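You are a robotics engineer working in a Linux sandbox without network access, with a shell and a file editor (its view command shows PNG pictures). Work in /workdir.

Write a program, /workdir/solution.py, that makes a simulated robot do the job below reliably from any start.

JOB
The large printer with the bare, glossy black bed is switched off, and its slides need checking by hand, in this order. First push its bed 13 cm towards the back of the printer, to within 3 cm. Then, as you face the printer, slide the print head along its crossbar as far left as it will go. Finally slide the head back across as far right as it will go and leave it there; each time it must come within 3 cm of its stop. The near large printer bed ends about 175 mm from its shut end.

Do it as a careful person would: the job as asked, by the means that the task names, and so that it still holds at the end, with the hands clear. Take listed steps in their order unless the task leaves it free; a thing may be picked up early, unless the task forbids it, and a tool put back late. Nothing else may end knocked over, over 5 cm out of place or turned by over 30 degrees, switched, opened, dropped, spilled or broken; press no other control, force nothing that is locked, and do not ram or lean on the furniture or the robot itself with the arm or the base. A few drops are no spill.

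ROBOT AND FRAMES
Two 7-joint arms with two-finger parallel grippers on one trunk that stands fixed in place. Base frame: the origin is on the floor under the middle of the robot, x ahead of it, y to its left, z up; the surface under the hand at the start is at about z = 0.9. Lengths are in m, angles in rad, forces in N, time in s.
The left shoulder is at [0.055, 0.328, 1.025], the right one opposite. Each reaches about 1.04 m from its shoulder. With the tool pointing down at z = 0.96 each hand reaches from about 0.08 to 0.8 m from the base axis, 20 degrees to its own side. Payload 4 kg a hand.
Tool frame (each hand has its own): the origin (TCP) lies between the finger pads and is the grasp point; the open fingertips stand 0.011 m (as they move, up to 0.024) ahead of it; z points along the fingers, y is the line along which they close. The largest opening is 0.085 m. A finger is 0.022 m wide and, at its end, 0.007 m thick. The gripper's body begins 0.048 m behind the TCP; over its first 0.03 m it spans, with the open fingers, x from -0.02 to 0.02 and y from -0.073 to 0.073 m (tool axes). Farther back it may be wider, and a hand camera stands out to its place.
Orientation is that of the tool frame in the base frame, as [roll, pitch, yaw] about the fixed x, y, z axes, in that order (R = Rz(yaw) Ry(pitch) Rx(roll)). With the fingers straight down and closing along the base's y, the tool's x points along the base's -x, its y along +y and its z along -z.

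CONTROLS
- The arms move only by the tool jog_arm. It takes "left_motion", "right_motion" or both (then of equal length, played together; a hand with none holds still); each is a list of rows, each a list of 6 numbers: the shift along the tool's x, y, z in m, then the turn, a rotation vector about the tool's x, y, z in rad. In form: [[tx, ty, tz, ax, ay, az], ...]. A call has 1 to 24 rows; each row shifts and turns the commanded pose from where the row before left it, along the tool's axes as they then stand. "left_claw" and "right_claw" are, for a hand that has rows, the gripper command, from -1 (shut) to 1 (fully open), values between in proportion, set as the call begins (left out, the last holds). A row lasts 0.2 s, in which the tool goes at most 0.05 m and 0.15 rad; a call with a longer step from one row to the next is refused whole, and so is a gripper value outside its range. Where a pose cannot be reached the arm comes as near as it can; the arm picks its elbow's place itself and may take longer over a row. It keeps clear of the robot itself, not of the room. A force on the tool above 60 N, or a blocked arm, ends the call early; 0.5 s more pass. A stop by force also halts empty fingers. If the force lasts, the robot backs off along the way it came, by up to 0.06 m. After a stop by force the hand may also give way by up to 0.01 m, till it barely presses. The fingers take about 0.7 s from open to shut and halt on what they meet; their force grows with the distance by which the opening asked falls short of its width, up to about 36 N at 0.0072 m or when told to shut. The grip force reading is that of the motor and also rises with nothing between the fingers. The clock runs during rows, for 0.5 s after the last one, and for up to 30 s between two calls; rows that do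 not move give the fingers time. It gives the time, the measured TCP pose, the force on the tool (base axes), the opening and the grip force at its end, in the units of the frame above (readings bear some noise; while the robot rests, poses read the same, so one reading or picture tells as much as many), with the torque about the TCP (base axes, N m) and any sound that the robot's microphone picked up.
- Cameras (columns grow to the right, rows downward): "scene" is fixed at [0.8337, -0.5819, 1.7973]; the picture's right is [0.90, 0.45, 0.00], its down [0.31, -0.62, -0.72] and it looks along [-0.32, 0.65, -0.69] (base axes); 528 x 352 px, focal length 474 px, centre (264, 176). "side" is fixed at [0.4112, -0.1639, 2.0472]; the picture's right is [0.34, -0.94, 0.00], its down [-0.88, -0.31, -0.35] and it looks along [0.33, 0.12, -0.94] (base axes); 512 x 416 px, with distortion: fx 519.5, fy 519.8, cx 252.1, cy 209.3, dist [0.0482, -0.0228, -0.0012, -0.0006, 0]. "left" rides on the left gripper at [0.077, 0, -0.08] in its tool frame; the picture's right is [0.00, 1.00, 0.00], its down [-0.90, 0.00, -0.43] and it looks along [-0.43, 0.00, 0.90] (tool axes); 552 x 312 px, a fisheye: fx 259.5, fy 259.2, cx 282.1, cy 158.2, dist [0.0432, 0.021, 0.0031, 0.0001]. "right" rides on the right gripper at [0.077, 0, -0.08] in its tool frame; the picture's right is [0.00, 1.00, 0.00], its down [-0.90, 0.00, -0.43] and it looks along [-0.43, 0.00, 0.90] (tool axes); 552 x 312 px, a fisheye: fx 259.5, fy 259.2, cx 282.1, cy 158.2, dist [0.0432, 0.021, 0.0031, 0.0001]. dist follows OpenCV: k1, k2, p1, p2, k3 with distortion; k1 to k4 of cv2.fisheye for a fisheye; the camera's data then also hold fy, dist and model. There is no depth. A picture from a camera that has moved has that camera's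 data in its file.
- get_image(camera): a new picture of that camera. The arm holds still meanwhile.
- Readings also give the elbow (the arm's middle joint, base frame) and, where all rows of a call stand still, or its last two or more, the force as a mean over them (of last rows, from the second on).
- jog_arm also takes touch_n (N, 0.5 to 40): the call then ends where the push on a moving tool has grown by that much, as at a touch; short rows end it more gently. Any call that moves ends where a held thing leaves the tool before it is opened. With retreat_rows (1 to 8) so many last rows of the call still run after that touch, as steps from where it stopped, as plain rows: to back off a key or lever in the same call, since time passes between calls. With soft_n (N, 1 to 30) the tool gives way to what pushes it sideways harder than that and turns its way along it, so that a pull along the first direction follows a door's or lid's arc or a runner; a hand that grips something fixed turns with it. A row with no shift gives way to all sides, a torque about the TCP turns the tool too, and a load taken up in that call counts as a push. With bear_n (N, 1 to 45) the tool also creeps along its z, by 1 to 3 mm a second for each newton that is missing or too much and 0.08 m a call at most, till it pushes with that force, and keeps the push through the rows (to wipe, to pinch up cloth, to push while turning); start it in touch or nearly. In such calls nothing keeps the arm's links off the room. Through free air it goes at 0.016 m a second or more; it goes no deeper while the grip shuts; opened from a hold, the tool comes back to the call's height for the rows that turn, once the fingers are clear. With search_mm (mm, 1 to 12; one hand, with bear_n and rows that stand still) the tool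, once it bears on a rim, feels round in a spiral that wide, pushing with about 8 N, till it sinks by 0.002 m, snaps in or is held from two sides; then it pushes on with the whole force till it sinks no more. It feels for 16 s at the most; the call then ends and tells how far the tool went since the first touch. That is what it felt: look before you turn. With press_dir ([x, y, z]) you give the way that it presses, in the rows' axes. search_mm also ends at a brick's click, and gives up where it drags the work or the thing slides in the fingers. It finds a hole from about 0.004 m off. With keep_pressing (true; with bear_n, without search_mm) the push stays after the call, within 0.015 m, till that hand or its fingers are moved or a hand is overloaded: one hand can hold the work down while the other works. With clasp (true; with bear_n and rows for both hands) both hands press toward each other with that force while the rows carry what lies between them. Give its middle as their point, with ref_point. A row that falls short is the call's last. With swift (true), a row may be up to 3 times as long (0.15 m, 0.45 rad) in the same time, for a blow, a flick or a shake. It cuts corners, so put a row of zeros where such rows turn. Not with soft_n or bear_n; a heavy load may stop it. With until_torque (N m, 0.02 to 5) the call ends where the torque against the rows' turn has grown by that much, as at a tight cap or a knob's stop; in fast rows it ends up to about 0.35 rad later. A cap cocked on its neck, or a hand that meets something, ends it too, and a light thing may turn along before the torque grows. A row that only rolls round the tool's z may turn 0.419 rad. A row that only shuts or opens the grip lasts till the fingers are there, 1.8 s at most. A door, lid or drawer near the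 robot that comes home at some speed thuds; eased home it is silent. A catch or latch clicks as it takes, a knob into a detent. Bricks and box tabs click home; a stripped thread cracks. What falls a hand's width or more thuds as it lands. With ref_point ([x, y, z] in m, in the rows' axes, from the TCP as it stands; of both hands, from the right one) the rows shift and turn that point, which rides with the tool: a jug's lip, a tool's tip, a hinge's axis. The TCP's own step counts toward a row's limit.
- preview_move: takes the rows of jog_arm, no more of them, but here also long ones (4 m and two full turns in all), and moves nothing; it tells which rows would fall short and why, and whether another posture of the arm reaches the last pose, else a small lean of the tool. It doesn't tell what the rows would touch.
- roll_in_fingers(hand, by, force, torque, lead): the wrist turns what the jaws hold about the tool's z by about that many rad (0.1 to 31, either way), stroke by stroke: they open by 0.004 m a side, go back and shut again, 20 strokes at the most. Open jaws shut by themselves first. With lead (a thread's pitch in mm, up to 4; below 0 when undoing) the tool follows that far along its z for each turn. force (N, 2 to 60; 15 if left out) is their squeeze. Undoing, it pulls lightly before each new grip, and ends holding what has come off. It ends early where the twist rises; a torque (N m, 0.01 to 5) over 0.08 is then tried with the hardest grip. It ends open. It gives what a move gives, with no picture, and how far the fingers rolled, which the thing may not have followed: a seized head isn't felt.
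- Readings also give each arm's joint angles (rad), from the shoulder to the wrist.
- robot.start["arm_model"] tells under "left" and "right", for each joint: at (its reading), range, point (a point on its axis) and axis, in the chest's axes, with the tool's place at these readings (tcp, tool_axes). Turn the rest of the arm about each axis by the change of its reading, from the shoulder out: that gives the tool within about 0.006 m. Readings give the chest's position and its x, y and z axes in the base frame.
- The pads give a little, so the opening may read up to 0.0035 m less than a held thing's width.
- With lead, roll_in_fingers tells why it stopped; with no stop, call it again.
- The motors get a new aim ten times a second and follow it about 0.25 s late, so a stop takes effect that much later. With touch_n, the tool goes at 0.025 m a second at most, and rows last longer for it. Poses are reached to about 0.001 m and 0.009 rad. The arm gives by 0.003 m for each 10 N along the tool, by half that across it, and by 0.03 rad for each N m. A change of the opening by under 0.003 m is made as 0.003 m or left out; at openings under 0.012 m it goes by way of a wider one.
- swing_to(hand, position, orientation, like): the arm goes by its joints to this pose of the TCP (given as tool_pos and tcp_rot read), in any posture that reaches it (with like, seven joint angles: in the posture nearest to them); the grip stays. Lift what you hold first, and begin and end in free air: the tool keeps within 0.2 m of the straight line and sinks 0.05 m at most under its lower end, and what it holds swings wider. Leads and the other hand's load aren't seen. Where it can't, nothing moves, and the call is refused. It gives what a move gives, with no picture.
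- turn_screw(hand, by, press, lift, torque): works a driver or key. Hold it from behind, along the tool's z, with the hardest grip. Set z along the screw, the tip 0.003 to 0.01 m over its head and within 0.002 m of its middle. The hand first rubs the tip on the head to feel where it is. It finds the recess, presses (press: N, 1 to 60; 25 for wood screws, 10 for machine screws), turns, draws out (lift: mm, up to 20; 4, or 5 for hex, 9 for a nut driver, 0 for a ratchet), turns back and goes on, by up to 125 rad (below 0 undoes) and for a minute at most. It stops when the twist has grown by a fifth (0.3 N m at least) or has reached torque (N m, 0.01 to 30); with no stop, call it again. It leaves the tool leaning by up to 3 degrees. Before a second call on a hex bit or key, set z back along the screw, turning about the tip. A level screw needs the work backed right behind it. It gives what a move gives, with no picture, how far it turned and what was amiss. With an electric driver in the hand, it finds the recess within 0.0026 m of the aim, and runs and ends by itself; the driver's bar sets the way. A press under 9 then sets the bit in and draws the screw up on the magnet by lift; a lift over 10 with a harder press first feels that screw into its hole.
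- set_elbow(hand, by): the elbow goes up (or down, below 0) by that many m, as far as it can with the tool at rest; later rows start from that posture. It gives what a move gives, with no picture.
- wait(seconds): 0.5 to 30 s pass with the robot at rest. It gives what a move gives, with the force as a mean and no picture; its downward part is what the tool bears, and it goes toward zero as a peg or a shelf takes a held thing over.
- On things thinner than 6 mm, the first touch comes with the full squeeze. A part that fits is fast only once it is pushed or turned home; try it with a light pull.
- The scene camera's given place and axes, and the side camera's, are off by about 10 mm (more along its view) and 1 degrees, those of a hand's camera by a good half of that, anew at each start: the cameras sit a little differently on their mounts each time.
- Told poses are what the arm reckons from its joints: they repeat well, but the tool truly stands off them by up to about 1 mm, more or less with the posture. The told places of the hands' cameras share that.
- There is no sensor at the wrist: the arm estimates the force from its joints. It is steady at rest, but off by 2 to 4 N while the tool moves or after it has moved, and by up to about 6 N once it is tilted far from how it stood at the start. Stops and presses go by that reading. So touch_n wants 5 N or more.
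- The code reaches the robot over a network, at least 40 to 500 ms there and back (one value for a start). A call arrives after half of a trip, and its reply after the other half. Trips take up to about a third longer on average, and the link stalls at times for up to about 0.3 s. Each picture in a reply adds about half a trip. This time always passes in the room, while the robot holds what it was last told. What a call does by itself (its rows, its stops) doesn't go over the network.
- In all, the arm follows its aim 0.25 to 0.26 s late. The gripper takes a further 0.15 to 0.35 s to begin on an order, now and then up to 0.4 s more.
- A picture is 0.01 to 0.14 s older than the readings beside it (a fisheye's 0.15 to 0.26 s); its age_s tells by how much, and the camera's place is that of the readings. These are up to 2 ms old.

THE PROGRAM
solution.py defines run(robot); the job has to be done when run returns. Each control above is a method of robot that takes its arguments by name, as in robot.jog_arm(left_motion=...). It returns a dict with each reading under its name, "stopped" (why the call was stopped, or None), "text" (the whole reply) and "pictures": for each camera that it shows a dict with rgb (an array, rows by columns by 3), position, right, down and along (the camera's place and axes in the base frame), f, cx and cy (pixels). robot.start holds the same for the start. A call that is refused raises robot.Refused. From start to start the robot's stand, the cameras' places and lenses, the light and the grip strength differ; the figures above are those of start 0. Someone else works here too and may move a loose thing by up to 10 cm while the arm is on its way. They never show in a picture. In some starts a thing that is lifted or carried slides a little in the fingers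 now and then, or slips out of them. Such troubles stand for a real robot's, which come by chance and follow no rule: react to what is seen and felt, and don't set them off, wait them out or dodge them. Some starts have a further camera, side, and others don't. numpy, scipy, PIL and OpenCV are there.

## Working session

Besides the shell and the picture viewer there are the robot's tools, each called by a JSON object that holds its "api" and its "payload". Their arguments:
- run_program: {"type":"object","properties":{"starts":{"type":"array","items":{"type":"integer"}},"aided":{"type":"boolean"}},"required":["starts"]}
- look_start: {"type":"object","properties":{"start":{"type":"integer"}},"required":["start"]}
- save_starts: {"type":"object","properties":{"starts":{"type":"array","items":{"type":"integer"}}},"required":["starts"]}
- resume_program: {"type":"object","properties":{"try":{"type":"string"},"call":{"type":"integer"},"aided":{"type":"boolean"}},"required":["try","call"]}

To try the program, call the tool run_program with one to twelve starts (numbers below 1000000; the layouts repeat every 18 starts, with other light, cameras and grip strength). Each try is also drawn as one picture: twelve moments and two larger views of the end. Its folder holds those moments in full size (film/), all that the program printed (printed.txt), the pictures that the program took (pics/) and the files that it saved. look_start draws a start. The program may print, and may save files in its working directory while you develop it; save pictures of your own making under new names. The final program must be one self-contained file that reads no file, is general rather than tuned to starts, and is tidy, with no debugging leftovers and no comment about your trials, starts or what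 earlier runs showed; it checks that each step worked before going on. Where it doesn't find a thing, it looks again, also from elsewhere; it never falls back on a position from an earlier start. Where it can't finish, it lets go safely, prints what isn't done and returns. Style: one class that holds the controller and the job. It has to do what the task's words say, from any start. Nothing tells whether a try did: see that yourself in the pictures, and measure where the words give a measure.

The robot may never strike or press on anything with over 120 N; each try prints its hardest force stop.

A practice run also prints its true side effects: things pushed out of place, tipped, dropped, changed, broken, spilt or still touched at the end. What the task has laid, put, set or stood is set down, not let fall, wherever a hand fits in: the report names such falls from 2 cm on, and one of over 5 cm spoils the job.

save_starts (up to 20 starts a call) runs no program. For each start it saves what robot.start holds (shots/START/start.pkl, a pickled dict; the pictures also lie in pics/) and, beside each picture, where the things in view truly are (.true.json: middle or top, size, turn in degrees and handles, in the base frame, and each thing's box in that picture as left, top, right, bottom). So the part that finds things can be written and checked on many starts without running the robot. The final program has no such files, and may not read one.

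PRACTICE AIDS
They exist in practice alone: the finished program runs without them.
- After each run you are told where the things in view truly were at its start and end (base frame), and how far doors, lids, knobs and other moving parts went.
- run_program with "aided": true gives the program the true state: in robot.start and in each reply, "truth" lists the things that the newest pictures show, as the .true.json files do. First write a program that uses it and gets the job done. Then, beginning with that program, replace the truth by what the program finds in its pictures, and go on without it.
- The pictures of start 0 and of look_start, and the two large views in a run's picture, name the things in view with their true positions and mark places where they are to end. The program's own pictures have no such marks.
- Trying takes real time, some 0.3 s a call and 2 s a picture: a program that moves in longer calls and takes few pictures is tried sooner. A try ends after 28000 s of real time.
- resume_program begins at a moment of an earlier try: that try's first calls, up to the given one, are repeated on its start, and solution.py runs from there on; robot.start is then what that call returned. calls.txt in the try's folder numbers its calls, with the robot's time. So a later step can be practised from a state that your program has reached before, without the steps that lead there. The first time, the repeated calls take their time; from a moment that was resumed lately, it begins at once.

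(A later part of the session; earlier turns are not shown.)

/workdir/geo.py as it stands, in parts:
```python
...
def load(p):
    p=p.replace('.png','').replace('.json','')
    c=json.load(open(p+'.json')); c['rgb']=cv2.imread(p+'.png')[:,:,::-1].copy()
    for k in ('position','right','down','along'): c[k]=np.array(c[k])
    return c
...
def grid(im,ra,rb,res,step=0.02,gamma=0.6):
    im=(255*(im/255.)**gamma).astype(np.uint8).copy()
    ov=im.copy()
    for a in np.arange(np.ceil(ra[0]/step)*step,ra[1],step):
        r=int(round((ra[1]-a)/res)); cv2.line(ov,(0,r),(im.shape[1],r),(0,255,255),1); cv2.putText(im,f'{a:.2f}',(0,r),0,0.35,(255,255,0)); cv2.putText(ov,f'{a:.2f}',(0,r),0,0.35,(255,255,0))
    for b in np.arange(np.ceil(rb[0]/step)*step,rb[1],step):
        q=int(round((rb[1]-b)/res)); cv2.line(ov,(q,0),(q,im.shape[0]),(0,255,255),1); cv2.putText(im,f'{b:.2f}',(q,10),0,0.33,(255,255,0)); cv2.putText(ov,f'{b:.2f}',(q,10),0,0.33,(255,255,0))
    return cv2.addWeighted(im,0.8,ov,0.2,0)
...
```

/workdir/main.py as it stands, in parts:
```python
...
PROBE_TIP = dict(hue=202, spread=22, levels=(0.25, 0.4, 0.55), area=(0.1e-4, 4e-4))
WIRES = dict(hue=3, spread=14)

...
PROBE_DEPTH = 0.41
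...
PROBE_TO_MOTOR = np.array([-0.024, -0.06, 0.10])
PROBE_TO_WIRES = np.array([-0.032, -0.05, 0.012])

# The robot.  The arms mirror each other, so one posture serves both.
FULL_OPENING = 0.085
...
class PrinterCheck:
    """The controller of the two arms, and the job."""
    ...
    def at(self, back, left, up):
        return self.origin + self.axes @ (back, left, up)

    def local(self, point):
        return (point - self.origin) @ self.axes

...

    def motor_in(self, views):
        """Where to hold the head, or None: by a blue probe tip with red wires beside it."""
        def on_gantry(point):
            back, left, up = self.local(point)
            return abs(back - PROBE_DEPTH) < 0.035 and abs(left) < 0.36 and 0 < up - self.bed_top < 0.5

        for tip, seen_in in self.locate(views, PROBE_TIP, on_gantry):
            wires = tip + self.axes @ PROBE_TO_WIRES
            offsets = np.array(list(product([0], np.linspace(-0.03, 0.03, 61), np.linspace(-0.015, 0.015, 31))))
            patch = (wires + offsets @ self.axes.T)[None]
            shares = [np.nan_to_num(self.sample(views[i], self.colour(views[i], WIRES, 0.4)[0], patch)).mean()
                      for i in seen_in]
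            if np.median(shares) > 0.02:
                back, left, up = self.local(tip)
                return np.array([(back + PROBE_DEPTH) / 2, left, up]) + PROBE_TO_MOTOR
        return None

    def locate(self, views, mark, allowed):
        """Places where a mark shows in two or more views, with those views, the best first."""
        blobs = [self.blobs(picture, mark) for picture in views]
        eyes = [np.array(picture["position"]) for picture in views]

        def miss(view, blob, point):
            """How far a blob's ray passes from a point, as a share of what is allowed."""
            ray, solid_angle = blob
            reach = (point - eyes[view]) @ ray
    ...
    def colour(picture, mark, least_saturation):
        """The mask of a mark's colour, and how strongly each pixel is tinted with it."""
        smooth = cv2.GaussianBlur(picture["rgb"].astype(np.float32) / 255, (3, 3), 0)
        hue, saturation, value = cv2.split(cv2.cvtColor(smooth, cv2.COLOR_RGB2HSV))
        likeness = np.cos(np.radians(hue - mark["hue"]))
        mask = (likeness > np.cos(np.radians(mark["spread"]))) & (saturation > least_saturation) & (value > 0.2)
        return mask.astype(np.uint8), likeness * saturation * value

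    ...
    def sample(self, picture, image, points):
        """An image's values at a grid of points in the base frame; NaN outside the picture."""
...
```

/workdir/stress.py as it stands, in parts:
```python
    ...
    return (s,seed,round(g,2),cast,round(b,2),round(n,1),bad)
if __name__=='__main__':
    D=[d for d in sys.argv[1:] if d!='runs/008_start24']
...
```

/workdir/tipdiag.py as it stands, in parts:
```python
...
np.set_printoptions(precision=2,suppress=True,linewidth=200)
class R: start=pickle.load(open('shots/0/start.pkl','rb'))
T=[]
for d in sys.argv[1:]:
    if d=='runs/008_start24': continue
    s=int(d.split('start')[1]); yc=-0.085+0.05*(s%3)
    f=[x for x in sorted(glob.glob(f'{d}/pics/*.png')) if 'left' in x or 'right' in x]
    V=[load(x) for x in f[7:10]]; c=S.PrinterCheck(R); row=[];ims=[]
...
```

View /workdir/v/tips.png

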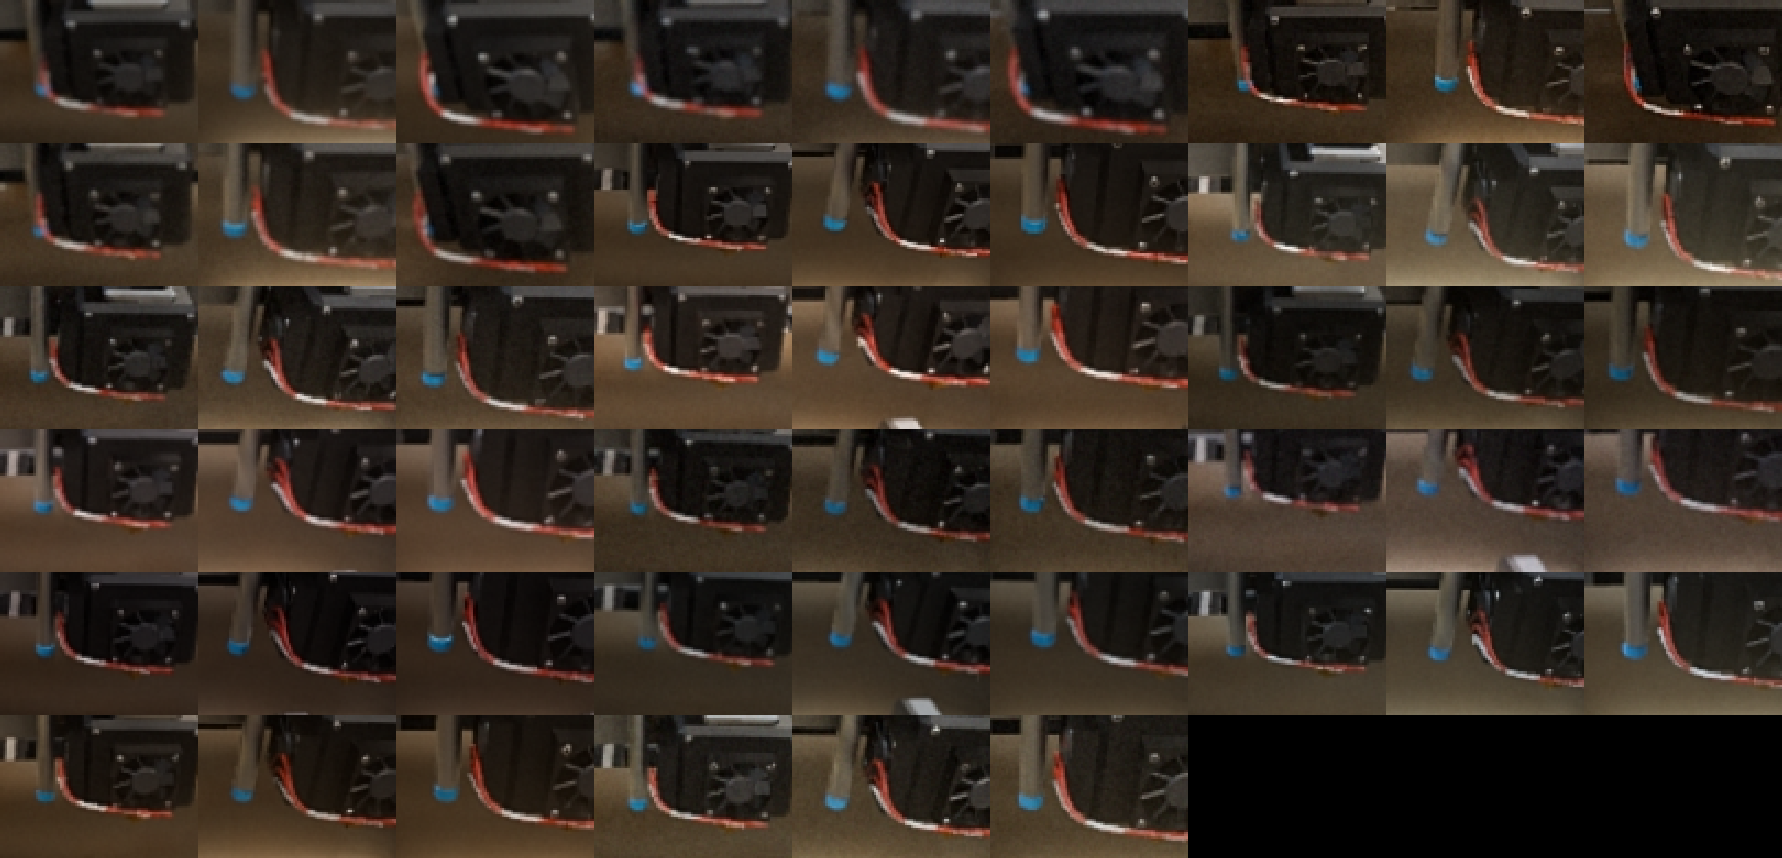

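```bash
cd /workdir && cat > feat.py <<'E'
import glob,pickle,sys,cv2
from itertools import product
from multiprocessing import Pool
from geo import *
import main as S
cv2.setNumThreads(1)
np.set_printoptions(precision=3,suppress=True,linewidth=200)
class R: start=pickle.load(open('shots/0/start.pkl','rb'))
def job(a):
    d,seed=a; rng=np.random.default_rng(seed)
    s=int(d.split('start')[1]); yc=-0.085+0.05*(s%3)
    f=[x for x in sorted(glob.glob(f'{d}/pics/*.png')) if 'left' in x or 'right' in x]
    V=[load(x) for x in f[7:10]]
    g=rng.uniform(0.7,1.35); cast=rng.uniform(0.9,1.1,3); b=rng.uniform(0.1,0.9); n=rng.uniform(0,4)
    for v in V:
        im=cv2.GaussianBlur(v['rgb'].astype(np.float32),(0,0),b)*g*cast+rng.normal(0,n,v['rgb'].shape)
        v['rgb']=np.clip(im,0,255).astype(np.uint8)
    c=S.PrinterCheck(R); c.origin=np.array([0.37,yc,0.964]); out=[]
    def on(p):
        b,l,u=c.local(p); return abs(b-0.41)<0.035 and abs(l)<0.36 and 0<u-0.046<0.5
    for tip,seen in c.locate(V,S.PROBE_TIP,on):
        true=np.abs(tip-[0.78,yc+0.08,1.13]).max()<0.025
        def patch(o,w,h): return (tip+np.array(o)+np.array(list(product([0],np.linspace(-w,w,41),np.linspace(-h,h,31)))))[None]
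        W=patch(S.PROBE_TO_WIRES,0.03,0.015); B=patch((-0.03,-0.06,0.045),0.025,0.02)
        F=[]
        for i in seen:
            v=V[i]; sm=cv2.GaussianBlur(v['rgb'],(3,3),0); val=sm.max(2); chroma=val-sm.min(2); br=np.percentile(val,90)
            F.append([np.nan_to_num(c.sample(v,c.colour(v,dict(hue=3,spread=14),0.4)[0],W)).mean(),
                      np.nan_to_num(c.sample(v,c.colour(v,dict(hue=5,spread=20),0.35)[0],W)).mean(),
                      np.percentile(np.nan_to_num(c.sample(v,val,B),nan=255),75)/br,
                      np.percentile(np.nan_to_num(c.sample(v,chroma,B),nan=255),90)/br])
        F=np.array(F); out.append([true,len(seen),*np.median(F[:,:2],0),*F[:,2:].max(0)])
    return out
if __name__=='__main__':
    D=[d for d in sys.argv[1:] if d!='runs/008_start24']
    with Pool() as p: r=p.map(job,[(d,100*i+k) for i,d in enumerate(D) for k in range(15)])
    print('no true candidate',sum(not any(x[0] for x in o) for o in r),'of',len(r))
    A=np.array([x for o in r for x in o],float); T=A[A[:,0]==1]; G=A[A[:,0]==0]
    for n,X in (('true',T),('ghost',G)):
        print(n,len(X)); print(np.percentile(X[:,1:],[0,1,5,50,95,99,100],axis=0))
    g=G[(G[:,3]>0.015)]; print('ghost with red',len(g)); print(np.percentile(g[:,1:],[0,1,5,50],axis=0))
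E
python3 feat.py runs/007_start2[23] runs/008_start* runs/009_start* runs/010_start*
```

```text
no true candidate 0 of 195
true 195
[[3.    0.    0.033 0.191 0.032]
 [3.    0.    0.072 0.193 0.036]
 [3.    0.004 0.091 0.204 0.04 ]
 [3.    0.109 0.167 0.238 0.066]
 [3.    0.202 0.495 0.287 0.097]
 [3.    0.38  0.541 0.306 0.106]
 [3.    0.423 0.684 0.312 0.114]]
ghost 742
[[2.    0.    0.    0.375 0.073]
 [2.    0.    0.    0.415 0.101]
 [2.    0.    0.    0.535 0.147]
 [2.    0.005 0.025 1.433 1.5  ]
 [3.    0.043 0.202 2.318 2.429]
 [3.    0.07  0.46  2.576 2.576]
 [3.    0.218 0.568 3.269 3.269]]
ghost with red 441
[[2.    0.    0.015 0.474 0.073]
 [2.    0.    0.016 0.535 0.105]
 [2.    0.    0.018 0.583 0.187]
 [2.    0.02  0.042 1.527 1.545]]
```

```bash
cd /workdir && python3 - <<'E'
s=open('main.py').read()
def rep(a,b):
    global s
    assert s.count(a)==1,(s.count(a),a)
    s=s.replace(a,b)
rep("WIRES = dict(hue=3, spread=14)","WIRES = dict(hue=5, spread=20)")
rep("PROBE_TO_WIRES = np.array([-0.032, -0.05, 0.012])\n","PROBE_TO_WIRES = np.array([-0.032, -0.05, 0.012])\nPROBE_TO_FAN = np.array([-0.03, -0.06, 0.045])\n")
a=s.index("    def motor_in(self, views):"); b=s.index("    def locate(self")
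s=s[:a]+'''    def motor_in(self, views):
        """Where to hold the head, or None: by a blue probe tip beside red wires and a black fan."""
        def on_gantry(point):
            back, left, up = self.local(point)
            return abs(back - PROBE_DEPTH) < 0.035 and abs(left) < 0.36 and 0 < up - self.bed_top < 0.5

        def patch(picture, image, middle, width, height):
            offsets = np.array(list(product([0], np.linspace(-width, width, 61), np.linspace(-height, height, 31))))
            return np.nan_to_num(self.sample(picture, image, self.at(*middle) + offsets[None] / 2 @ self.axes.T))

        for point, seen_in in self.locate(views, PROBE_TIP, on_gantry):
            tip, reds, shades = self.local(point), [], []
            for picture in (views[i] for i in seen_in):
                red, light = self.colour(picture, WIRES, 0.35)[0], picture["rgb"].max(axis=2)
                reds.append(patch(picture, red, tip + PROBE_TO_WIRES, 0.06, 0.03).mean())
                fan = patch(picture, light, tip + PROBE_TO_FAN, 0.05, 0.04)
                shades.append(np.percentile(fan, 75) / np.percentile(light, 90))
            if np.median(reds) > 0.02 and np.median(shades) < 0.4:
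                tip[0] = (tip[0] + PROBE_DEPTH) / 2
                return tip + PROBE_TO_MOTOR
        return None

'''+s[b:]
open('main.py','w').write(s)
E
python3 stress.py runs/005_start* runs/007_start2[23] runs/008_start* runs/009_start* runs/010_start*; sed -i 's/\*F\[:,2:\].max(0)/*np.median(F[:,2:],0)/' feat.py; python3 feat.py runs/007_start2[23] runs/008_start* runs/009_start* runs/010_start* | tail -22
```

```text
1 1 1.03 [1.09  0.929 1.09 ] 0.35 1.7 ['nohead']
1 8 0.91 [1.097 0.964 1.058] 0.8 1.6 ['nohead']
3 306 0.74 [0.96  0.93  1.072] 0.88 3.4 ['nohead']
23 508 1.25 [0.944 1.087 0.93 ] 0.36 2.1 ['nohead']
33 1605 1.25 [1.056 0.913 1.059] 0.33 3.2 ['noprinter4']
5 of 170
no true candidate 0 of 195
true 195
[[3.    0.    0.033 0.189 0.024]
 [3.    0.    0.072 0.191 0.03 ]
 [3.    0.004 0.091 0.194 0.035]
 [3.    0.109 0.167 0.232 0.057]
 [3.    0.202 0.495 0.259 0.088]
 [3.    0.38  0.541 0.266 0.1  ]
 [3.    0.423 0.684 0.27  0.105]]
ghost 742
[[2.    0.    0.    0.358 0.055]
 [2.    0.    0.    0.399 0.085]
 [2.    0.    0.    0.474 0.113]
 [2.    0.005 0.025 1.193 1.265]
 [3.    0.043 0.202 2.236 2.267]
 [3.    0.07  0.46  2.563 2.563]
 [3.    0.218 0.568 3.228 3.228]]
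ghost with red 441
[[2.    0.    0.015 0.436 0.055]
 [2.    0.    0.016 0.46  0.089]
 [2.    0.    0.018 0.547 0.161]
 [2.    0.02  0.042 1.394 1.417]]
```

```bash
cd /workdir && sed -i 's/np.median(shades) < 0.4:/np.median(shades) < 0.35:/' main.py && sed -n 1,345p main.py; awk 'length>110{print FILENAME": "FNR": "length}' main.py; python3 -m pyflakes main.py 2>&1 | head
```

```text
"""Check the large printer's slides by hand: bed back, print head left, print head right.

The printer is found by the yellow label and the red switch on its front cover, the print
head by the blue tip of its levelling probe.  The bed is pushed at its front edge with shut
fingers; the head is slid by its motor, which lies loosely between the fingers, so that
nothing but the slide bears a load.  Places on the printer are (back, left, up) in metres
from the point midway between label and switch.
"""
from itertools import combinations, product

import cv2
import numpy as np
from scipy.spatial.transform import Rotation

UP = np.array([0.0, 0.0, 1.0])
SIDE = {"left": 1, "right": -1}
OTHER = {"left": "right", "right": "left"}

# The job.
BED_PUSH = 0.13
BED_TOLERANCE = 0.03

# Coloured marks: hue and its spread (degrees), saturations to try, visible area (m^2).
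LABEL = dict(hue=46, spread=14, levels=(0.45, 0.6, 0.75), area=(1e-4, 25e-4))
SWITCH = dict(hue=3, spread=14, levels=(0.55, 0.75), area=(0.4e-4, 12e-4))
PROBE_TIP = dict(hue=202, spread=22, levels=(0.25, 0.4, 0.55), area=(0.1e-4, 4e-4))
WIRES = dict(hue=5, spread=20)

# The printer's build.
LABEL_TO_SWITCH = np.array([-0.0085, 0.476, -0.002])
BED_HEIGHT = 0.046
COVER_DEPTH = 0.03
PROBE_DEPTH = 0.41
RUN_MIDDLE = 0.06       # the cable chain takes up the right end of the crossbar
CROSSBAR_HALF_LENGTH = 0.30
MOTOR_WIDTH = 0.042
PROBE_TO_MOTOR = np.array([-0.024, -0.06, 0.10])
PROBE_TO_WIRES = np.array([-0.032, -0.05, 0.012])
PROBE_TO_FAN = np.array([-0.03, -0.06, 0.045])

# The robot.  The arms mirror each other, so one posture serves both.
FULL_OPENING = 0.085
FINGER_HALF_WIDTH = 0.011
FINGER_REACH = 0.024
FINGER_PLAY = 0.0035
PLATE_CLEARANCE = 0.01
BOX_CLEARANCE = 0.015
STRETCHED_ELBOW = 0.62
POSTURE_DOWN = [1.0, 0.1, 0.0, 1.3, 0.3, 1.5, 2.2]
POSTURE_AHEAD = [1.0, 0.15, 0.0, 1.9, 1.7, 1.0, -2.0]
PARKING = (0.33, 0.42, 1.22)

# Survey poses of each hand: x, y to its own side, z, forward lean (degrees).
SURVEY = [(0.36, 0.24, 1.26, 10), (0.30, 0.18, 1.30, 5), (0.32, 0.45, 1.30, 10),
          (0.44, 0.20, 1.30, 25), (0.28, 0.33, 1.22, 0)]
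# Views of the head: back, left of where it is sought, up from the bed.
HEAD_VIEWS = [(0.16, 0.08, 0.24), (0.24, 0.16, 0.22), (0.26, 0.10, 0.20), (0.24, 0.04, 0.17),
              (0.22, -0.02, 0.22), (0.22, -0.09, 0.22), (0.22, -0.16, 0.22),
              (0.20, 0.05, 0.32), (0.20, 0.16, 0.32), (0.22, 0.25, 0.24), (0.22, 0.32, 0.24)]


class PrinterCheck:
    """The controller of the two arms, and the job."""

    def __init__(self, robot):
        self.robot = robot
        self.state = robot.start
        self.aim = {hand: self.pose(hand) for hand in SIDE}
        self.hand = None
        self.origin = None
        self.axes = np.eye(3)
        self.bed_top = BED_HEIGHT
        self.motor = None
        self.drags = []
        self.way_out = []
        self.todo = ["push the bed back", "slide the head to its left stop",
                     "slide the head to its right stop"]

    # ---- The job ----

    def run(self):
        try:
            self.find_printer()
            self.push_bed()
            self.todo.pop(0)
            self.take_head(around=0.0)
            self.slide_head("left")
            self.todo.pop(0)
            self.slide_head("right")
            self.leave_head()
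            self.todo.pop(0)
            print("Done: bed pushed back, head slid to its left stop and left at its right stop.")
        except (RuntimeError, self.robot.Refused) as trouble:
            print(f"Stopped: {trouble}.  Not done: {'; '.join(self.todo)}.")
        try:
            self.get_clear()
        except (RuntimeError, self.robot.Refused) as trouble:
            print(f"The hand may not be clear: {trouble}.")

    def find_printer(self):
        """Set the printer's frame from the hand cameras and choose the working hand."""
        views = [self.state["pictures"].get(hand) or self.look(hand) for hand in SIDE]
        for x, y, z, lean in SURVEY:
            for hand, side in SIDE.items():
                self.travel(hand, (x, side * y, z), self.facing(lean), exact=False)
                views.append(self.look(hand))
            found = self.printer_in(views)
            if found:
                break
        else:
            raise RuntimeError("the printer with the black bed was not found")
        self.hand = "left" if (found[0] + RUN_MIDDLE * found[1][:, 1])[1] > 0 else "right"
        self.park(OTHER[self.hand])
        self.origin, self.axes = found
        self.swing(self.at(0.02, 0, 0.26), self.facing(20), POSTURE_DOWN)
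        views.append(self.look(self.hand))
        self.origin, self.axes = self.printer_in(views) or found
        print(f"Printer front at {np.round(self.origin, 3)}; working with the {self.hand} hand.")

    def push_bed(self):
        """Push the bed back by its front edge, and measure how far it went."""
        self.set_opening(0.0)
        picture, edge = self.see_bed_edge(COVER_DEPTH)
        self.feel_bed_top(edge + 0.06)
        first = self.bed_edge_in(picture)
        if first is None:
            picture, first = self.see_bed_edge(edge)
        moved = 0.0
        for _ in range(3):
            self.push_edge(first + moved, BED_PUSH - moved)
            moved = self.see_bed_edge(first + BED_PUSH)[1] - first
            print(f"The bed has gone back {moved * 1000:.0f} mm.")
            if moved > BED_PUSH - BED_TOLERANCE / 3:
                break
        if abs(moved - BED_PUSH) > BED_TOLERANCE:
            raise RuntimeError("the bed did not end where it should")
        self.travel(self.hand, self.at(0.12, 0, self.bed_top + 0.24), self.facing(45))

    def see_bed_edge(self, expected):
        """Look at the bed's front edge from before it; give the picture and the edge's depth."""
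        for back, left, up in ((0, 0, 0), (-0.02, 0.04, 0.02), (0.06, -0.04, 0.02), (0.12, 0, 0.03)):
            place = self.at(expected - 0.03 + back, left, self.bed_top + 0.10 + up)
            self.travel(self.hand, place, self.facing(30), exact=False)
            picture = self.look(self.hand)
            edge = self.bed_edge_in(picture)
            if edge is not None:
                return picture, edge
        raise RuntimeError("the bed's front edge was not found")

    def feel_bed_top(self, depth):
        """Take the bed's height with a light touch of the fingertips."""
        seen = self.bed_top + FINGER_REACH
        self.travel(self.hand, self.at(depth, 0, seen + 0.045), self.facing(0))
        self.way_out = [(0, 0, 0.06)]
        if not self.feel(self.at(depth, 0, seen - 0.03), after=0.02):
            raise RuntimeError("the bed's top was not felt where it was seen")
        self.bed_top = self.here()[2] - FINGER_REACH
        self.travel(self.hand, self.at(depth, 0, self.here()[2] + 0.025))
        self.way_out = []

    def push_edge(self, edge, distance):
        """Set the fingertips before the bed's edge, above the cover, and push that far."""
        level = self.bed_top + FINGER_REACH - 0.009
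        contact = edge - FINGER_HALF_WIDTH
        self.travel(self.hand, self.at(contact - 0.035, 0, level + 0.034), self.facing(0))
        self.way_out = [(-0.015, 0, 0), (0, 0, 0.06)]
        self.feel(self.at(contact - 0.035, 0, level))
        if self.here()[2] > level + 0.004:
            raise RuntimeError("there is no room for the fingers before the bed")
        if self.feel(self.at(contact + 0.035, 0, level), after=0.015):
            contact = self.here()[0]
        for _ in range(5):
            missing = contact + distance - self.here()[0]
            if missing < 0.002:
                break
            depth = self.local(self.aim[self.hand][0])[0] + missing
            self.jog(self.hand, self.at(depth, 0, level), step=0.005, touch_n=40)
        self.get_clear()

    def take_head(self, around):
        """Find the print head and get its motor between the fingers."""
        self.swing(self.at(0.13, around, self.bed_top + 0.24), self.ahead(), POSTURE_AHEAD)
        lift = 0.0
        for attempt in range(4):
            self.set_opening(FULL_OPENING)
            motor = self.find_head(around, least_views=3 + attempt)
            if motor is None:
                raise RuntimeError("the print head was not found")
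            self.motor = motor + (0, 0, lift)
            if self.reach_in():
                misfit = self.pinch_misfit()
                if not misfit and self.settle_on_motor():
                    return
                lift += 0.012 * misfit
            self.get_clear()
            around = motor[1]
        raise RuntimeError("the print head could not be taken by its motor")

    def find_head(self, around, least_views):
        """Look from place after place till the head is found; give where to hold it, or None."""
        views = []
        for back, left, up in HEAD_VIEWS:
            left = np.clip(around + left, -CROSSBAR_HALF_LENGTH, CROSSBAR_HALF_LENGTH + 0.04)
            self.travel(self.hand, self.at(back, left, self.bed_top + up), self.ahead(), exact=False)
            views.append(self.look(self.hand))
            motor = self.motor_in(views) if len(views) >= least_views else None
            if motor is not None:
                return motor
        return None

    def reach_in(self):
        """Feel forward with open fingers; tell whether they got as deep as the motor."""
        self.travel(self.hand, self.at(*(self.motor - (0.10, 0, 0))), self.ahead())
        self.travel(self.hand, self.at(*(self.motor - (0.04, 0, 0))))
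        self.way_out = [(-0.13, 0, 0)]
        self.feel(self.at(*self.motor), step=0.004)
        return self.here()[0] > self.motor[0] - 0.005

    def pinch_misfit(self):
        """Pinch, then loosen.  0 on the motor, 1 on the wider fan box below it, -1 on air."""
        self.set_opening(MOTOR_WIDTH - 0.01)
        width = self.state[self.hand + "_finger_gap"]
        self.set_opening(MOTOR_WIDTH + 2 * FINGER_PLAY)
        return int(width > MOTOR_WIDTH + 0.012) - int(width < MOTOR_WIDTH - 0.005)

    def settle_on_motor(self):
        """Place the fingers by light touches on the plate behind the motor and the box below it."""
        self.motor = self.here()
        self.jog(self.hand, self.at(*self.motor))
        for direction, clearance in (((1, 0, 0), PLATE_CLEARANCE), ((0, 0, -1), BOX_CLEARANCE)):
            direction = np.array(direction)
            self.feel(self.at(*(self.motor + 0.04 * direction)), after=0.004)
            self.motor += ((self.here() - self.motor) @ direction - clearance) * direction
            self.travel(self.hand, self.at(*self.motor))
        return not self.pinch_misfit()

    def slide_head(self, way):
        """Slide the head to its stop; change hands where the arm's reach ends before it."""
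        for _ in range(4):
            at_stop = self.slide_on(SIDE[way])
            held = not self.pinch_misfit()
            around = self.here()[1]
            if at_stop and held:
                print(f"The head is at its {way} stop, {around * 1000:+.0f} mm from the middle.")
                return
            self.get_clear()
            if held:
                self.travel(self.hand, self.at(0.13, around, self.bed_top + 0.24), exact=False)
                self.park(self.hand)
                self.hand = OTHER[self.hand]
            self.take_head(around if held else 0.0)
        raise RuntimeError(f"the head did not reach its {way} stop")

    def slide_on(self, sign):
        """Push the head along the crossbar.  True at its stop, False where reach or bar end.

        It is at the stop once a push well above its running drag, made from a standstill,
        takes it no farther.
        """
        depth, _, height = self.motor
        direction = sign * self.axes[:, 1]
        rest = self.force()
        extra, stalled = 15.0, False
        for _ in range(40):
            before = self.here()[1]
            if (self.state[self.hand + "_joint angles"][3] < STRETCHED_ELBOW
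                    or sign * before > CROSSBAR_HALF_LENGTH - MOTOR_WIDTH):
                return False
            limit = min(np.median(self.drags or [7.0]) + extra, 52)
            push = (rest - self.force()) @ direction
            left = self.local(self.aim[self.hand][0])[1] + sign * 0.04
            self.jog(self.hand, self.at(depth, left, height), self.ahead(),
                     step=0.0025 if stalled else 0.004, touch_n=float(np.clip(limit - push, 5, 40)))
            gone = sign * (self.here()[1] - before)
            if self.fell_short():
                return False
            if not self.state["stopped"] and gone > 0.03:
                self.drags.append(max(2.0, (rest - self.force()) @ direction))
                extra = 15.0
            if gone > 0.006:
                stalled = False
            elif self.met_something() or not self.state["stopped"]:
                if (stalled and self.drags) or limit > 45:
                    slack = max(self.state[self.hand + "_finger_gap"] - MOTOR_WIDTH, 0) / 2
                    self.jog(self.hand, self.at(depth, self.here()[1] - sign * slack, height))
                    return True
                stalled = True
                extra += 4 if self.drags else 8
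        raise RuntimeError("the head's stop was not felt")

    def leave_head(self):
        """Let go, and see that the head has stayed at its right stop."""
        for _ in range(2):
            stop = self.here()[1]
            self.get_clear()
            motor = self.find_head(stop, least_views=2)
            if motor is None or motor[1] < stop + 0.02:
                self.travel(self.hand, self.at(0.10, 0, self.bed_top + 0.24), exact=False)
                return
            self.take_head(motor[1])
            self.slide_head("right")
        raise RuntimeError("the head does not stay at its right stop")

    def get_clear(self):
        """Let go of what lies between the fingers and take the hand out of the printer."""
        shifts, self.way_out = self.way_out, []
        if shifts and self.state[self.hand + "_finger_gap"] > 0.01:
            self.set_opening(FULL_OPENING)
        for shift in shifts:
            goal = self.at(*(self.here() + shift))
            for _ in range(2):
                self.jog(self.hand, goal, step=0.015)
                if not self.state["stopped"]:
                    break

    # ---- Moving ----

    def pose(self, hand):
        return (np.array(self.state[hand + "_tool_pos"]),
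                Rotation.from_euler("xyz", self.state[hand + "_tcp_rot"]))

    def force(self):
        return np.array(self.state[self.hand + "_wrist_force"])

    def at(self, back, left, up):
        return self.origin + self.axes @ (back, left, up)

    def local(self, point):
        return (point - self.origin) @ self.axes

    def here(self):
        return self.local(self.pose(self.hand)[0])

    def facing(self, lean):
        """Fingers down, leaning that many degrees towards the printer's back; camera behind."""
        return Rotation.from_matrix(self.axes) * Rotation.from_euler("y", 180 - lean, degrees=True)

    def ahead(self):
        """Fingers nearly level, towards the printer's back; camera on top."""
        return self.facing(80) * Rotation.from_euler("z", np.pi)

    def met_something(self):
        reason = self.state["stopped"] or ""
        return "force" in reason or "blocked" in reason

main.py: 478: 116
main.py: 479: 113
main.py: 553: 112
python3.13: No module named pyflakes
```

```bash
cd /workdir && python3 - <<'E'
s=open('main.py').read()
def rep(a,b):
    global s
    assert s.count(a)==1,(s.count(a),a)
    s=s.replace(a,b)
rep('''            offsets = np.array(list(product([0], np.linspace(-width, width, 61), np.linspace(-height, height, 31))))
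            return np.nan_to_num(self.sample(picture, image, self.at(*middle) + offsets[None] / 2 @ self.axes.T))
''','''            grid = np.array(list(product([0], np.linspace(-0.5, 0.5, 61), np.linspace(-0.5, 0.5, 31))))
            places = middle + grid[None] * (0, width, height)
            return np.nan_to_num(self.sample(picture, image, self.origin + places @ self.axes.T))
''')
rep('''        mask = (likeness > np.cos(np.radians(mark["spread"]))) & (saturation > least_saturation) & (value > 0.2)
''','''        alike = likeness > np.cos(np.radians(mark["spread"]))
        mask = alike & (saturation > least_saturation) & (value > 0.2)
''')
rep('''FINGER_PLAY = 0.0035
PLATE_CLEARANCE = 0.01
BOX_CLEARANCE = 0.015
STRETCHED_ELBOW = 0.62
''','''STRETCHED_ELBOW = 0.62
''')
rep('''# Survey poses''','''# Room around the fingers while they slide the head: to the motor, the plate behind, the box below.
FINGER_PLAY = 0.0035
PLATE_CLEARANCE = 0.01
BOX_CLEARANCE = 0.015

# Survey poses''')
rep("True at its stop, False where reach or bar end.","True at its stop, False at the end of reach or bar.")
open('main.py','w').write(s)
E
awk 'length>110{print FILENAME": "FNR": "length}' main.py; python3 stress.py runs/008_start2[15] runs/009_start* runs/010_start*; cp main.py solution.py; grep -n "open(\|debug\|Logged" solution.py; md5sum solution.py
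```

```text
0 of 80
521a0f109c51ca7863ae04823348b1f0  solution.py
```

{"api": "run_program", "payload": {"starts": [201,302,403,504,605,706,807,908,1009,1110]}}

```text
start 201: the program ran to its end; ended at 146 s after 78 calls; force stops 0; side effects: none; picture: runs/011_start201/film.png
truly, at the start (base frame, m): near large printer bed middle [0.659, -0.085, 1.002], slid to -0.105 (shut -0.15, open 0.2); near large printer print head middle [0.798, -0.122, 1.22], slid to -0.02 (shut -0.22, open 0.1); near large printer print key middle [0.517, 0.316, 0.999], slid to -0.0 (shut 0.0, open 0.003); near large printer home key middle [0.501, 0.316, 0.982], slid to -0.0 (shut 0.0, open 0.003); near large printer heat key middle [0.517, 0.28, 0.999], slid to -0.0 (shut 0.0, open 0.003); near large printer probe key middle [0.501, 0.28, 0.982], slid to -0.0 (shut 0.0, open 0.003); near large printer load key middle [0.517, 0.244, 0.999], slid to -0.0 (shut 0.0, open 0.003); near large printer stop key middle [0.501, 0.244, 0.982], slid to -0.0 (shut 0.0, open 0.003); near large printer power switch middle [0.364, 0.155, 0.964], turned to -7.0 degrees (shut -7.0, open 7.0); hex driver middle [0.394, -0.512, 0.904], turned -145.0 degrees; far large printer home key middle [0.525, -0.634, 1.011], slid to -0.0 (shut 0.0, open 0.003); far large printer print key middle [0.541, -0.634, 1.029], slid to -0.0 (shut 0.0, open 0.003); far large printer probe key middle [0.525, -0.67, 1.011], slid to -0.0 (shut 0.0, open 0.003); far large printer heat key middle [0.541, -0.67, 1.029], slid to -0.0 (shut 0.0, open 0.003); solid bed glue tin middle [0.66, 0.49, 0.911], turned -90.0 degrees; far large printer stop key middle [0.525, -0.706, 1.011], slid to -0.0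 (shut 0.0, open 0.003)
truly, at the end (base frame, m): near large printer bed middle [0.789, -0.085, 1.002], slid to 0.0246 (shut -0.15, open 0.2); near large printer print head middle [0.798, -0.242, 1.218], slid to 0.1 (shut -0.22, open 0.1); near large printer print key middle [0.517, 0.316, 0.999], slid to -0.0 (shut 0.0, open 0.003); near large printer home key middle [0.501, 0.316, 0.982], slid to -0.0 (shut 0.0, open 0.003); near large printer heat key middle [0.517, 0.28, 0.999], slid to -0.0 (shut 0.0, open 0.003); near large printer probe key middle [0.501, 0.28, 0.982], slid to -0.0 (shut 0.0, open 0.003); near large printer load key middle [0.517, 0.244, 0.999], slid to -0.0 (shut 0.0, open 0.003); near large printer stop key middle [0.501, 0.244, 0.982], slid to -0.0 (shut 0.0, open 0.003); near large printer gantry middle [0.826, -0.072, 1.181], slid to 0.1063 (shut 0.0, open 0.44); near large printer power switch middle [0.364, 0.155, 0.964], turned to -7.0 degrees (shut -7.0, open 7.0)
truly, parts that move: near large printer bed slides from -150 (shut) to 200 (open) mm: -105 at the start, -105 to 24.6 on the way, 24.6 at the end; near large printer print head slides from -220 (shut) to 100 (open) mm: -20 at the start, -220 to 100 on the way, 100 at the end; near large printer print key slides from 0 (shut) to 3 (open) mm: -0 at the start, -0 to -0 on the way, -0 at the end; near large printer home key slides from 0 (shut) to 3 (open) mm: -0 at the start, -0 to -0 on the way, -0 at the end; near large printer heat key slides from 0 (shut) to 3 (open) mm: -0 at the start, -0 to -0 on the way, -0 at the end; near large printer probe key slides from 0 (shut) to 3 (open) mm: -0 at the start, -0 to -0 on the way, -0 at the end; near large printer load key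 slides from 0 (shut) to 3 (open) mm: -0 at the start, -0 to -0 on the way, -0 at the end; near large printer stop key slides from 0 (shut) to 3 (open) mm: -0 at the start, -0 to -0 on the way, -0 at the end
Printer front at [ 0.371 -0.088  0.959]; working with the right hand.
The bed has gone back 131 mm.
The head is at its left stop, +218 mm from the middle.
The head is at its right stop, -106 mm from the middle.
Done: bed pushed back, head slid to its left stop and left at its right stop.

start 302: the program ran to its end; ended at 145 s after 78 calls; force stops 0; side effects: none; picture: runs/011_start302/film.png
truly, at the start (base frame, m): near large printer bed middle [0.659, 0.015, 1.002], slid to -0.105 (shut -0.15, open 0.2); near large printer print head middle [0.798, -0.022, 1.22], slid to -0.02 (shut -0.22, open 0.1); near large printer power switch middle [0.364, 0.255, 0.964], turned to -7.0 degrees (shut -7.0, open 7.0); near large printer load key middle [0.517, 0.344, 0.999], slid to -0.0 (shut 0.0, open 0.003); near large printer stop key middle [0.501, 0.344, 0.982], slid to -0.0 (shut 0.0, open 0.003); near large printer heat key middle [0.517, 0.38, 0.999], slid to -0.0 (shut 0.0, open 0.003); near large printer probe key middle [0.501, 0.38, 0.982], slid to -0.0 (shut 0.0, open 0.003); near large printer print key middle [0.517, 0.416, 0.999], slid to -0.0 (shut 0.0, open 0.003); near large printer home key middle [0.501, 0.416, 0.982], slid to -0.0 (shut 0.0, open 0.003); hex driver middle [0.394, -0.412, 0.904], turned -145.0 degrees; far large printer home key middle [0.525, -0.534, 1.011], slid to -0.0 (shut 0.0, open 0.003); far large printer probe key middle [0.525, -0.57, 1.011], slid to -0.0 (shut 0.0, open 0.003); far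 large printer stop key middle [0.525, -0.606, 1.011], slid to -0.0 (shut 0.0, open 0.003); far large printer load key middle [0.541, -0.606, 1.029], slid to -0.0 (shut 0.0, open 0.003); far large printer power switch middle [0.341, -0.695, 0.964], turned to -7.0 degrees (shut -7.0, open 7.0); solid bed glue tin middle [0.66, 0.59, 0.911], turned -90.0 degrees
truly, at the end (base frame, m): near large printer bed middle [0.788, 0.015, 1.002], slid to 0.024 (shut -0.15, open 0.2); near large printer print head middle [0.798, -0.142, 1.218], slid to 0.1 (shut -0.22, open 0.1); far large printer print key middle [0.541, -0.534, 1.029], slid to -0.0 (shut 0.0, open 0.003); far large printer home key middle [0.525, -0.534, 1.011], slid to -0.0 (shut 0.0, open 0.003); hex driver middle [0.394, -0.412, 0.904], turned -145.0 degrees; far large printer stop key middle [0.525, -0.606, 1.011], slid to -0.0 (shut 0.0, open 0.003); near large printer gantry middle [0.826, 0.028, 1.181], slid to 0.1063 (shut 0.0, open 0.44); far large printer power switch middle [0.341, -0.695, 0.964], turned to -7.0 degrees (shut -7.0, open 7.0); near large printer power switch middle [0.364, 0.255, 0.964], turned to -7.0 degrees (shut -7.0, open 7.0); near large printer load key middle [0.517, 0.344, 0.999], slid to -0.0 (shut 0.0, open 0.003); near large printer stop key middle [0.501, 0.344, 0.982], slid to -0.0 (shut 0.0, open 0.003); near large printer heat key middle [0.517, 0.38, 0.999], slid to -0.0 (shut 0.0, open 0.003)
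truly, parts that move: near large printer bed slides from -150 (shut) to 200 (open) mm: -105 at the start, -105 to 24 on the way, 24 at the end; near large printer print head slides from -220 (shut) to 100 (open) mm: -20 at the start, -220 to 100 on the way, 100 at the end; near large printer power switch turns from -7 (shut) to 7 (open) degrees: -7 at the start, -7 to -7 on the way, -7 at the end; near large printer load key slides from 0 (shut) to 3 (open) mm: -0 at the start, -0 to -0 on the way, -0 at the end; near large printer stop key slides from 0 (shut) to 3 (open) mm: -0 at the start, -0 to -0 on the way, -0 at the end; near large printer heat key slides from 0 (shut) to 3 (open) mm: -0 at the start, -0 to -0 on the way, -0 at the end; near large printer probe key slides from 0 (shut) to 3 (open) mm: -0 at the start, -0 to -0 on the way, -0 at the end; near large printer print key slides from 0 (shut) to 3 (open) mm: -0 at the start, -0 to -0 on the way, -0 at the end
Printer front at [0.369 0.019 0.963]; working with the left hand.
The bed has gone back 128 mm.
The head is at its left stop, +219 mm from the middle.
The head is at its right stop, -105 mm from the middle.
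Done: bed pushed back, head slid to its left stop and left at its right stop.

start 403: the program ran to its end; ended at 163 s after 78 calls; force stops 0; side effects: none; picture: runs/011_start403/film.png
truly, at the start (base frame, m): near large printer bed middle [0.659, -0.035, 1.002], slid to -0.105 (shut -0.15, open 0.2); near large printer print head middle [0.798, -0.072, 1.22], slid to -0.02 (shut -0.22, open 0.1); near large printer heat key middle [0.517, 0.33, 0.999], slid to -0.0 (shut 0.0, open 0.003); near large printer probe key middle [0.501, 0.33, 0.982], slid to -0.0 (shut 0.0, open 0.003); near large printer print key middle [0.517, 0.366, 0.999], slid to -0.0 (shut 0.0, open 0.003); near large printer home key middle [0.501, 0.366, 0.982], slid to -0.0 (shut 0.0, open 0.003); near large printer load key middle [0.517, 0.294, 0.999], slid to -0.0 (shut 0.0, open 0.003); near large printer stop key middle [0.501, 0.294, 0.982], slid to -0.0 (shut 0.0, open 0.003); near large printer power switch middle [0.364, 0.205, 0.964], turned to -7.0 degrees (shut -7.0, open 7.0); hex driver middle [0.394, -0.462, 0.904], turned -145.0 degrees; far large printer home key middle [0.525, -0.584, 1.011], slid to -0.0 (shut 0.0, open 0.003); far large printer print key middle [0.541, -0.584, 1.029], slid to -0.0 (shut 0.0, open 0.003); far large printer probe key middle [0.525, -0.62, 1.011], slid to -0.0 (shut 0.0, open 0.003); far large printer heat key middle [0.541, -0.62, 1.029], slid to -0.0 (shut 0.0, open 0.003); far large printer stop key middle [0.525, -0.656, 1.011], slid to -0.0 (shut 0.0, open 0.003); far large printer load key middle [0.541, -0.656, 1.029], slid to -0.0 (shut 0.0, open 0.003)
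truly, at the end (base frame, m): near large printer bed middle [0.789, -0.035, 1.002], slid to 0.0251 (shut -0.15, open 0.2); near large printer print head middle [0.798, -0.192, 1.218], slid to 0.1 (shut -0.22, open 0.1); hex driver middle [0.394, -0.462, 0.904], turned -145.0 degrees; far large printer probe key middle [0.525, -0.62, 1.011], slid to -0.0 (shut 0.0, open 0.003); near large printer gantry middle [0.826, -0.022, 1.181], slid to 0.1063 (shut 0.0, open 0.44); far large printer load key middle [0.541, -0.656, 1.029], slid to -0.0 (shut 0.0, open 0.003); far large printer stop key middle [0.525, -0.656, 1.011], slid to -0.0 (shut 0.0, open 0.003); near large printer power switch middle [0.364, 0.205, 0.964], turned to -7.0 degrees (shut -7.0, open 7.0); far large printer power switch middle [0.341, -0.745, 0.964], turned to -7.0 degrees (shut -7.0, open 7.0); near large printer load key middle [0.517, 0.294, 0.999], slid to -0.0 (shut 0.0, open 0.003); near large printer stop key middle [0.501, 0.294, 0.982], slid to -0.0 (shut 0.0, open 0.003); near large printer heat key middle [0.517, 0.33, 0.999], slid to -0.0 (shut 0.0, open 0.003)
truly, parts that move: near large printer bed slides from -150 (shut) to 200 (open) mm: -105 at the start, -105 to 25.1 on the way, 25.1 at the end; near large printer print head slides from -220 (shut) to 100 (open) mm: -20 at the start, -220 to 100 on the way, 100 at the end; near large printer heat key slides from 0 (shut) to 3 (open) mm: -0 at the start, -0 to -0 on the way, -0 at the end; near large printer probe key slides from 0 (shut) to 3 (open) mm: -0 at the start, -0 to -0 on the way, -0 at the end; near large printer print key slides from 0 (shut) to 3 (open) mm: -0 at the start, -0 to -0 on the way, -0 at the end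; near large printer home key slides from 0 (shut) to 3 (open) mm: -0 at the start, -0 to -0 on the way, -0 at the end; near large printer load key slides from 0 (shut) to 3 (open) mm: -0 at the start, -0 to -0 on the way, -0 at the end; near large printer stop key slides from 0 (shut) to 3 (open) mm: -0 at the start, -0 to -0 on the way, -0 at the end
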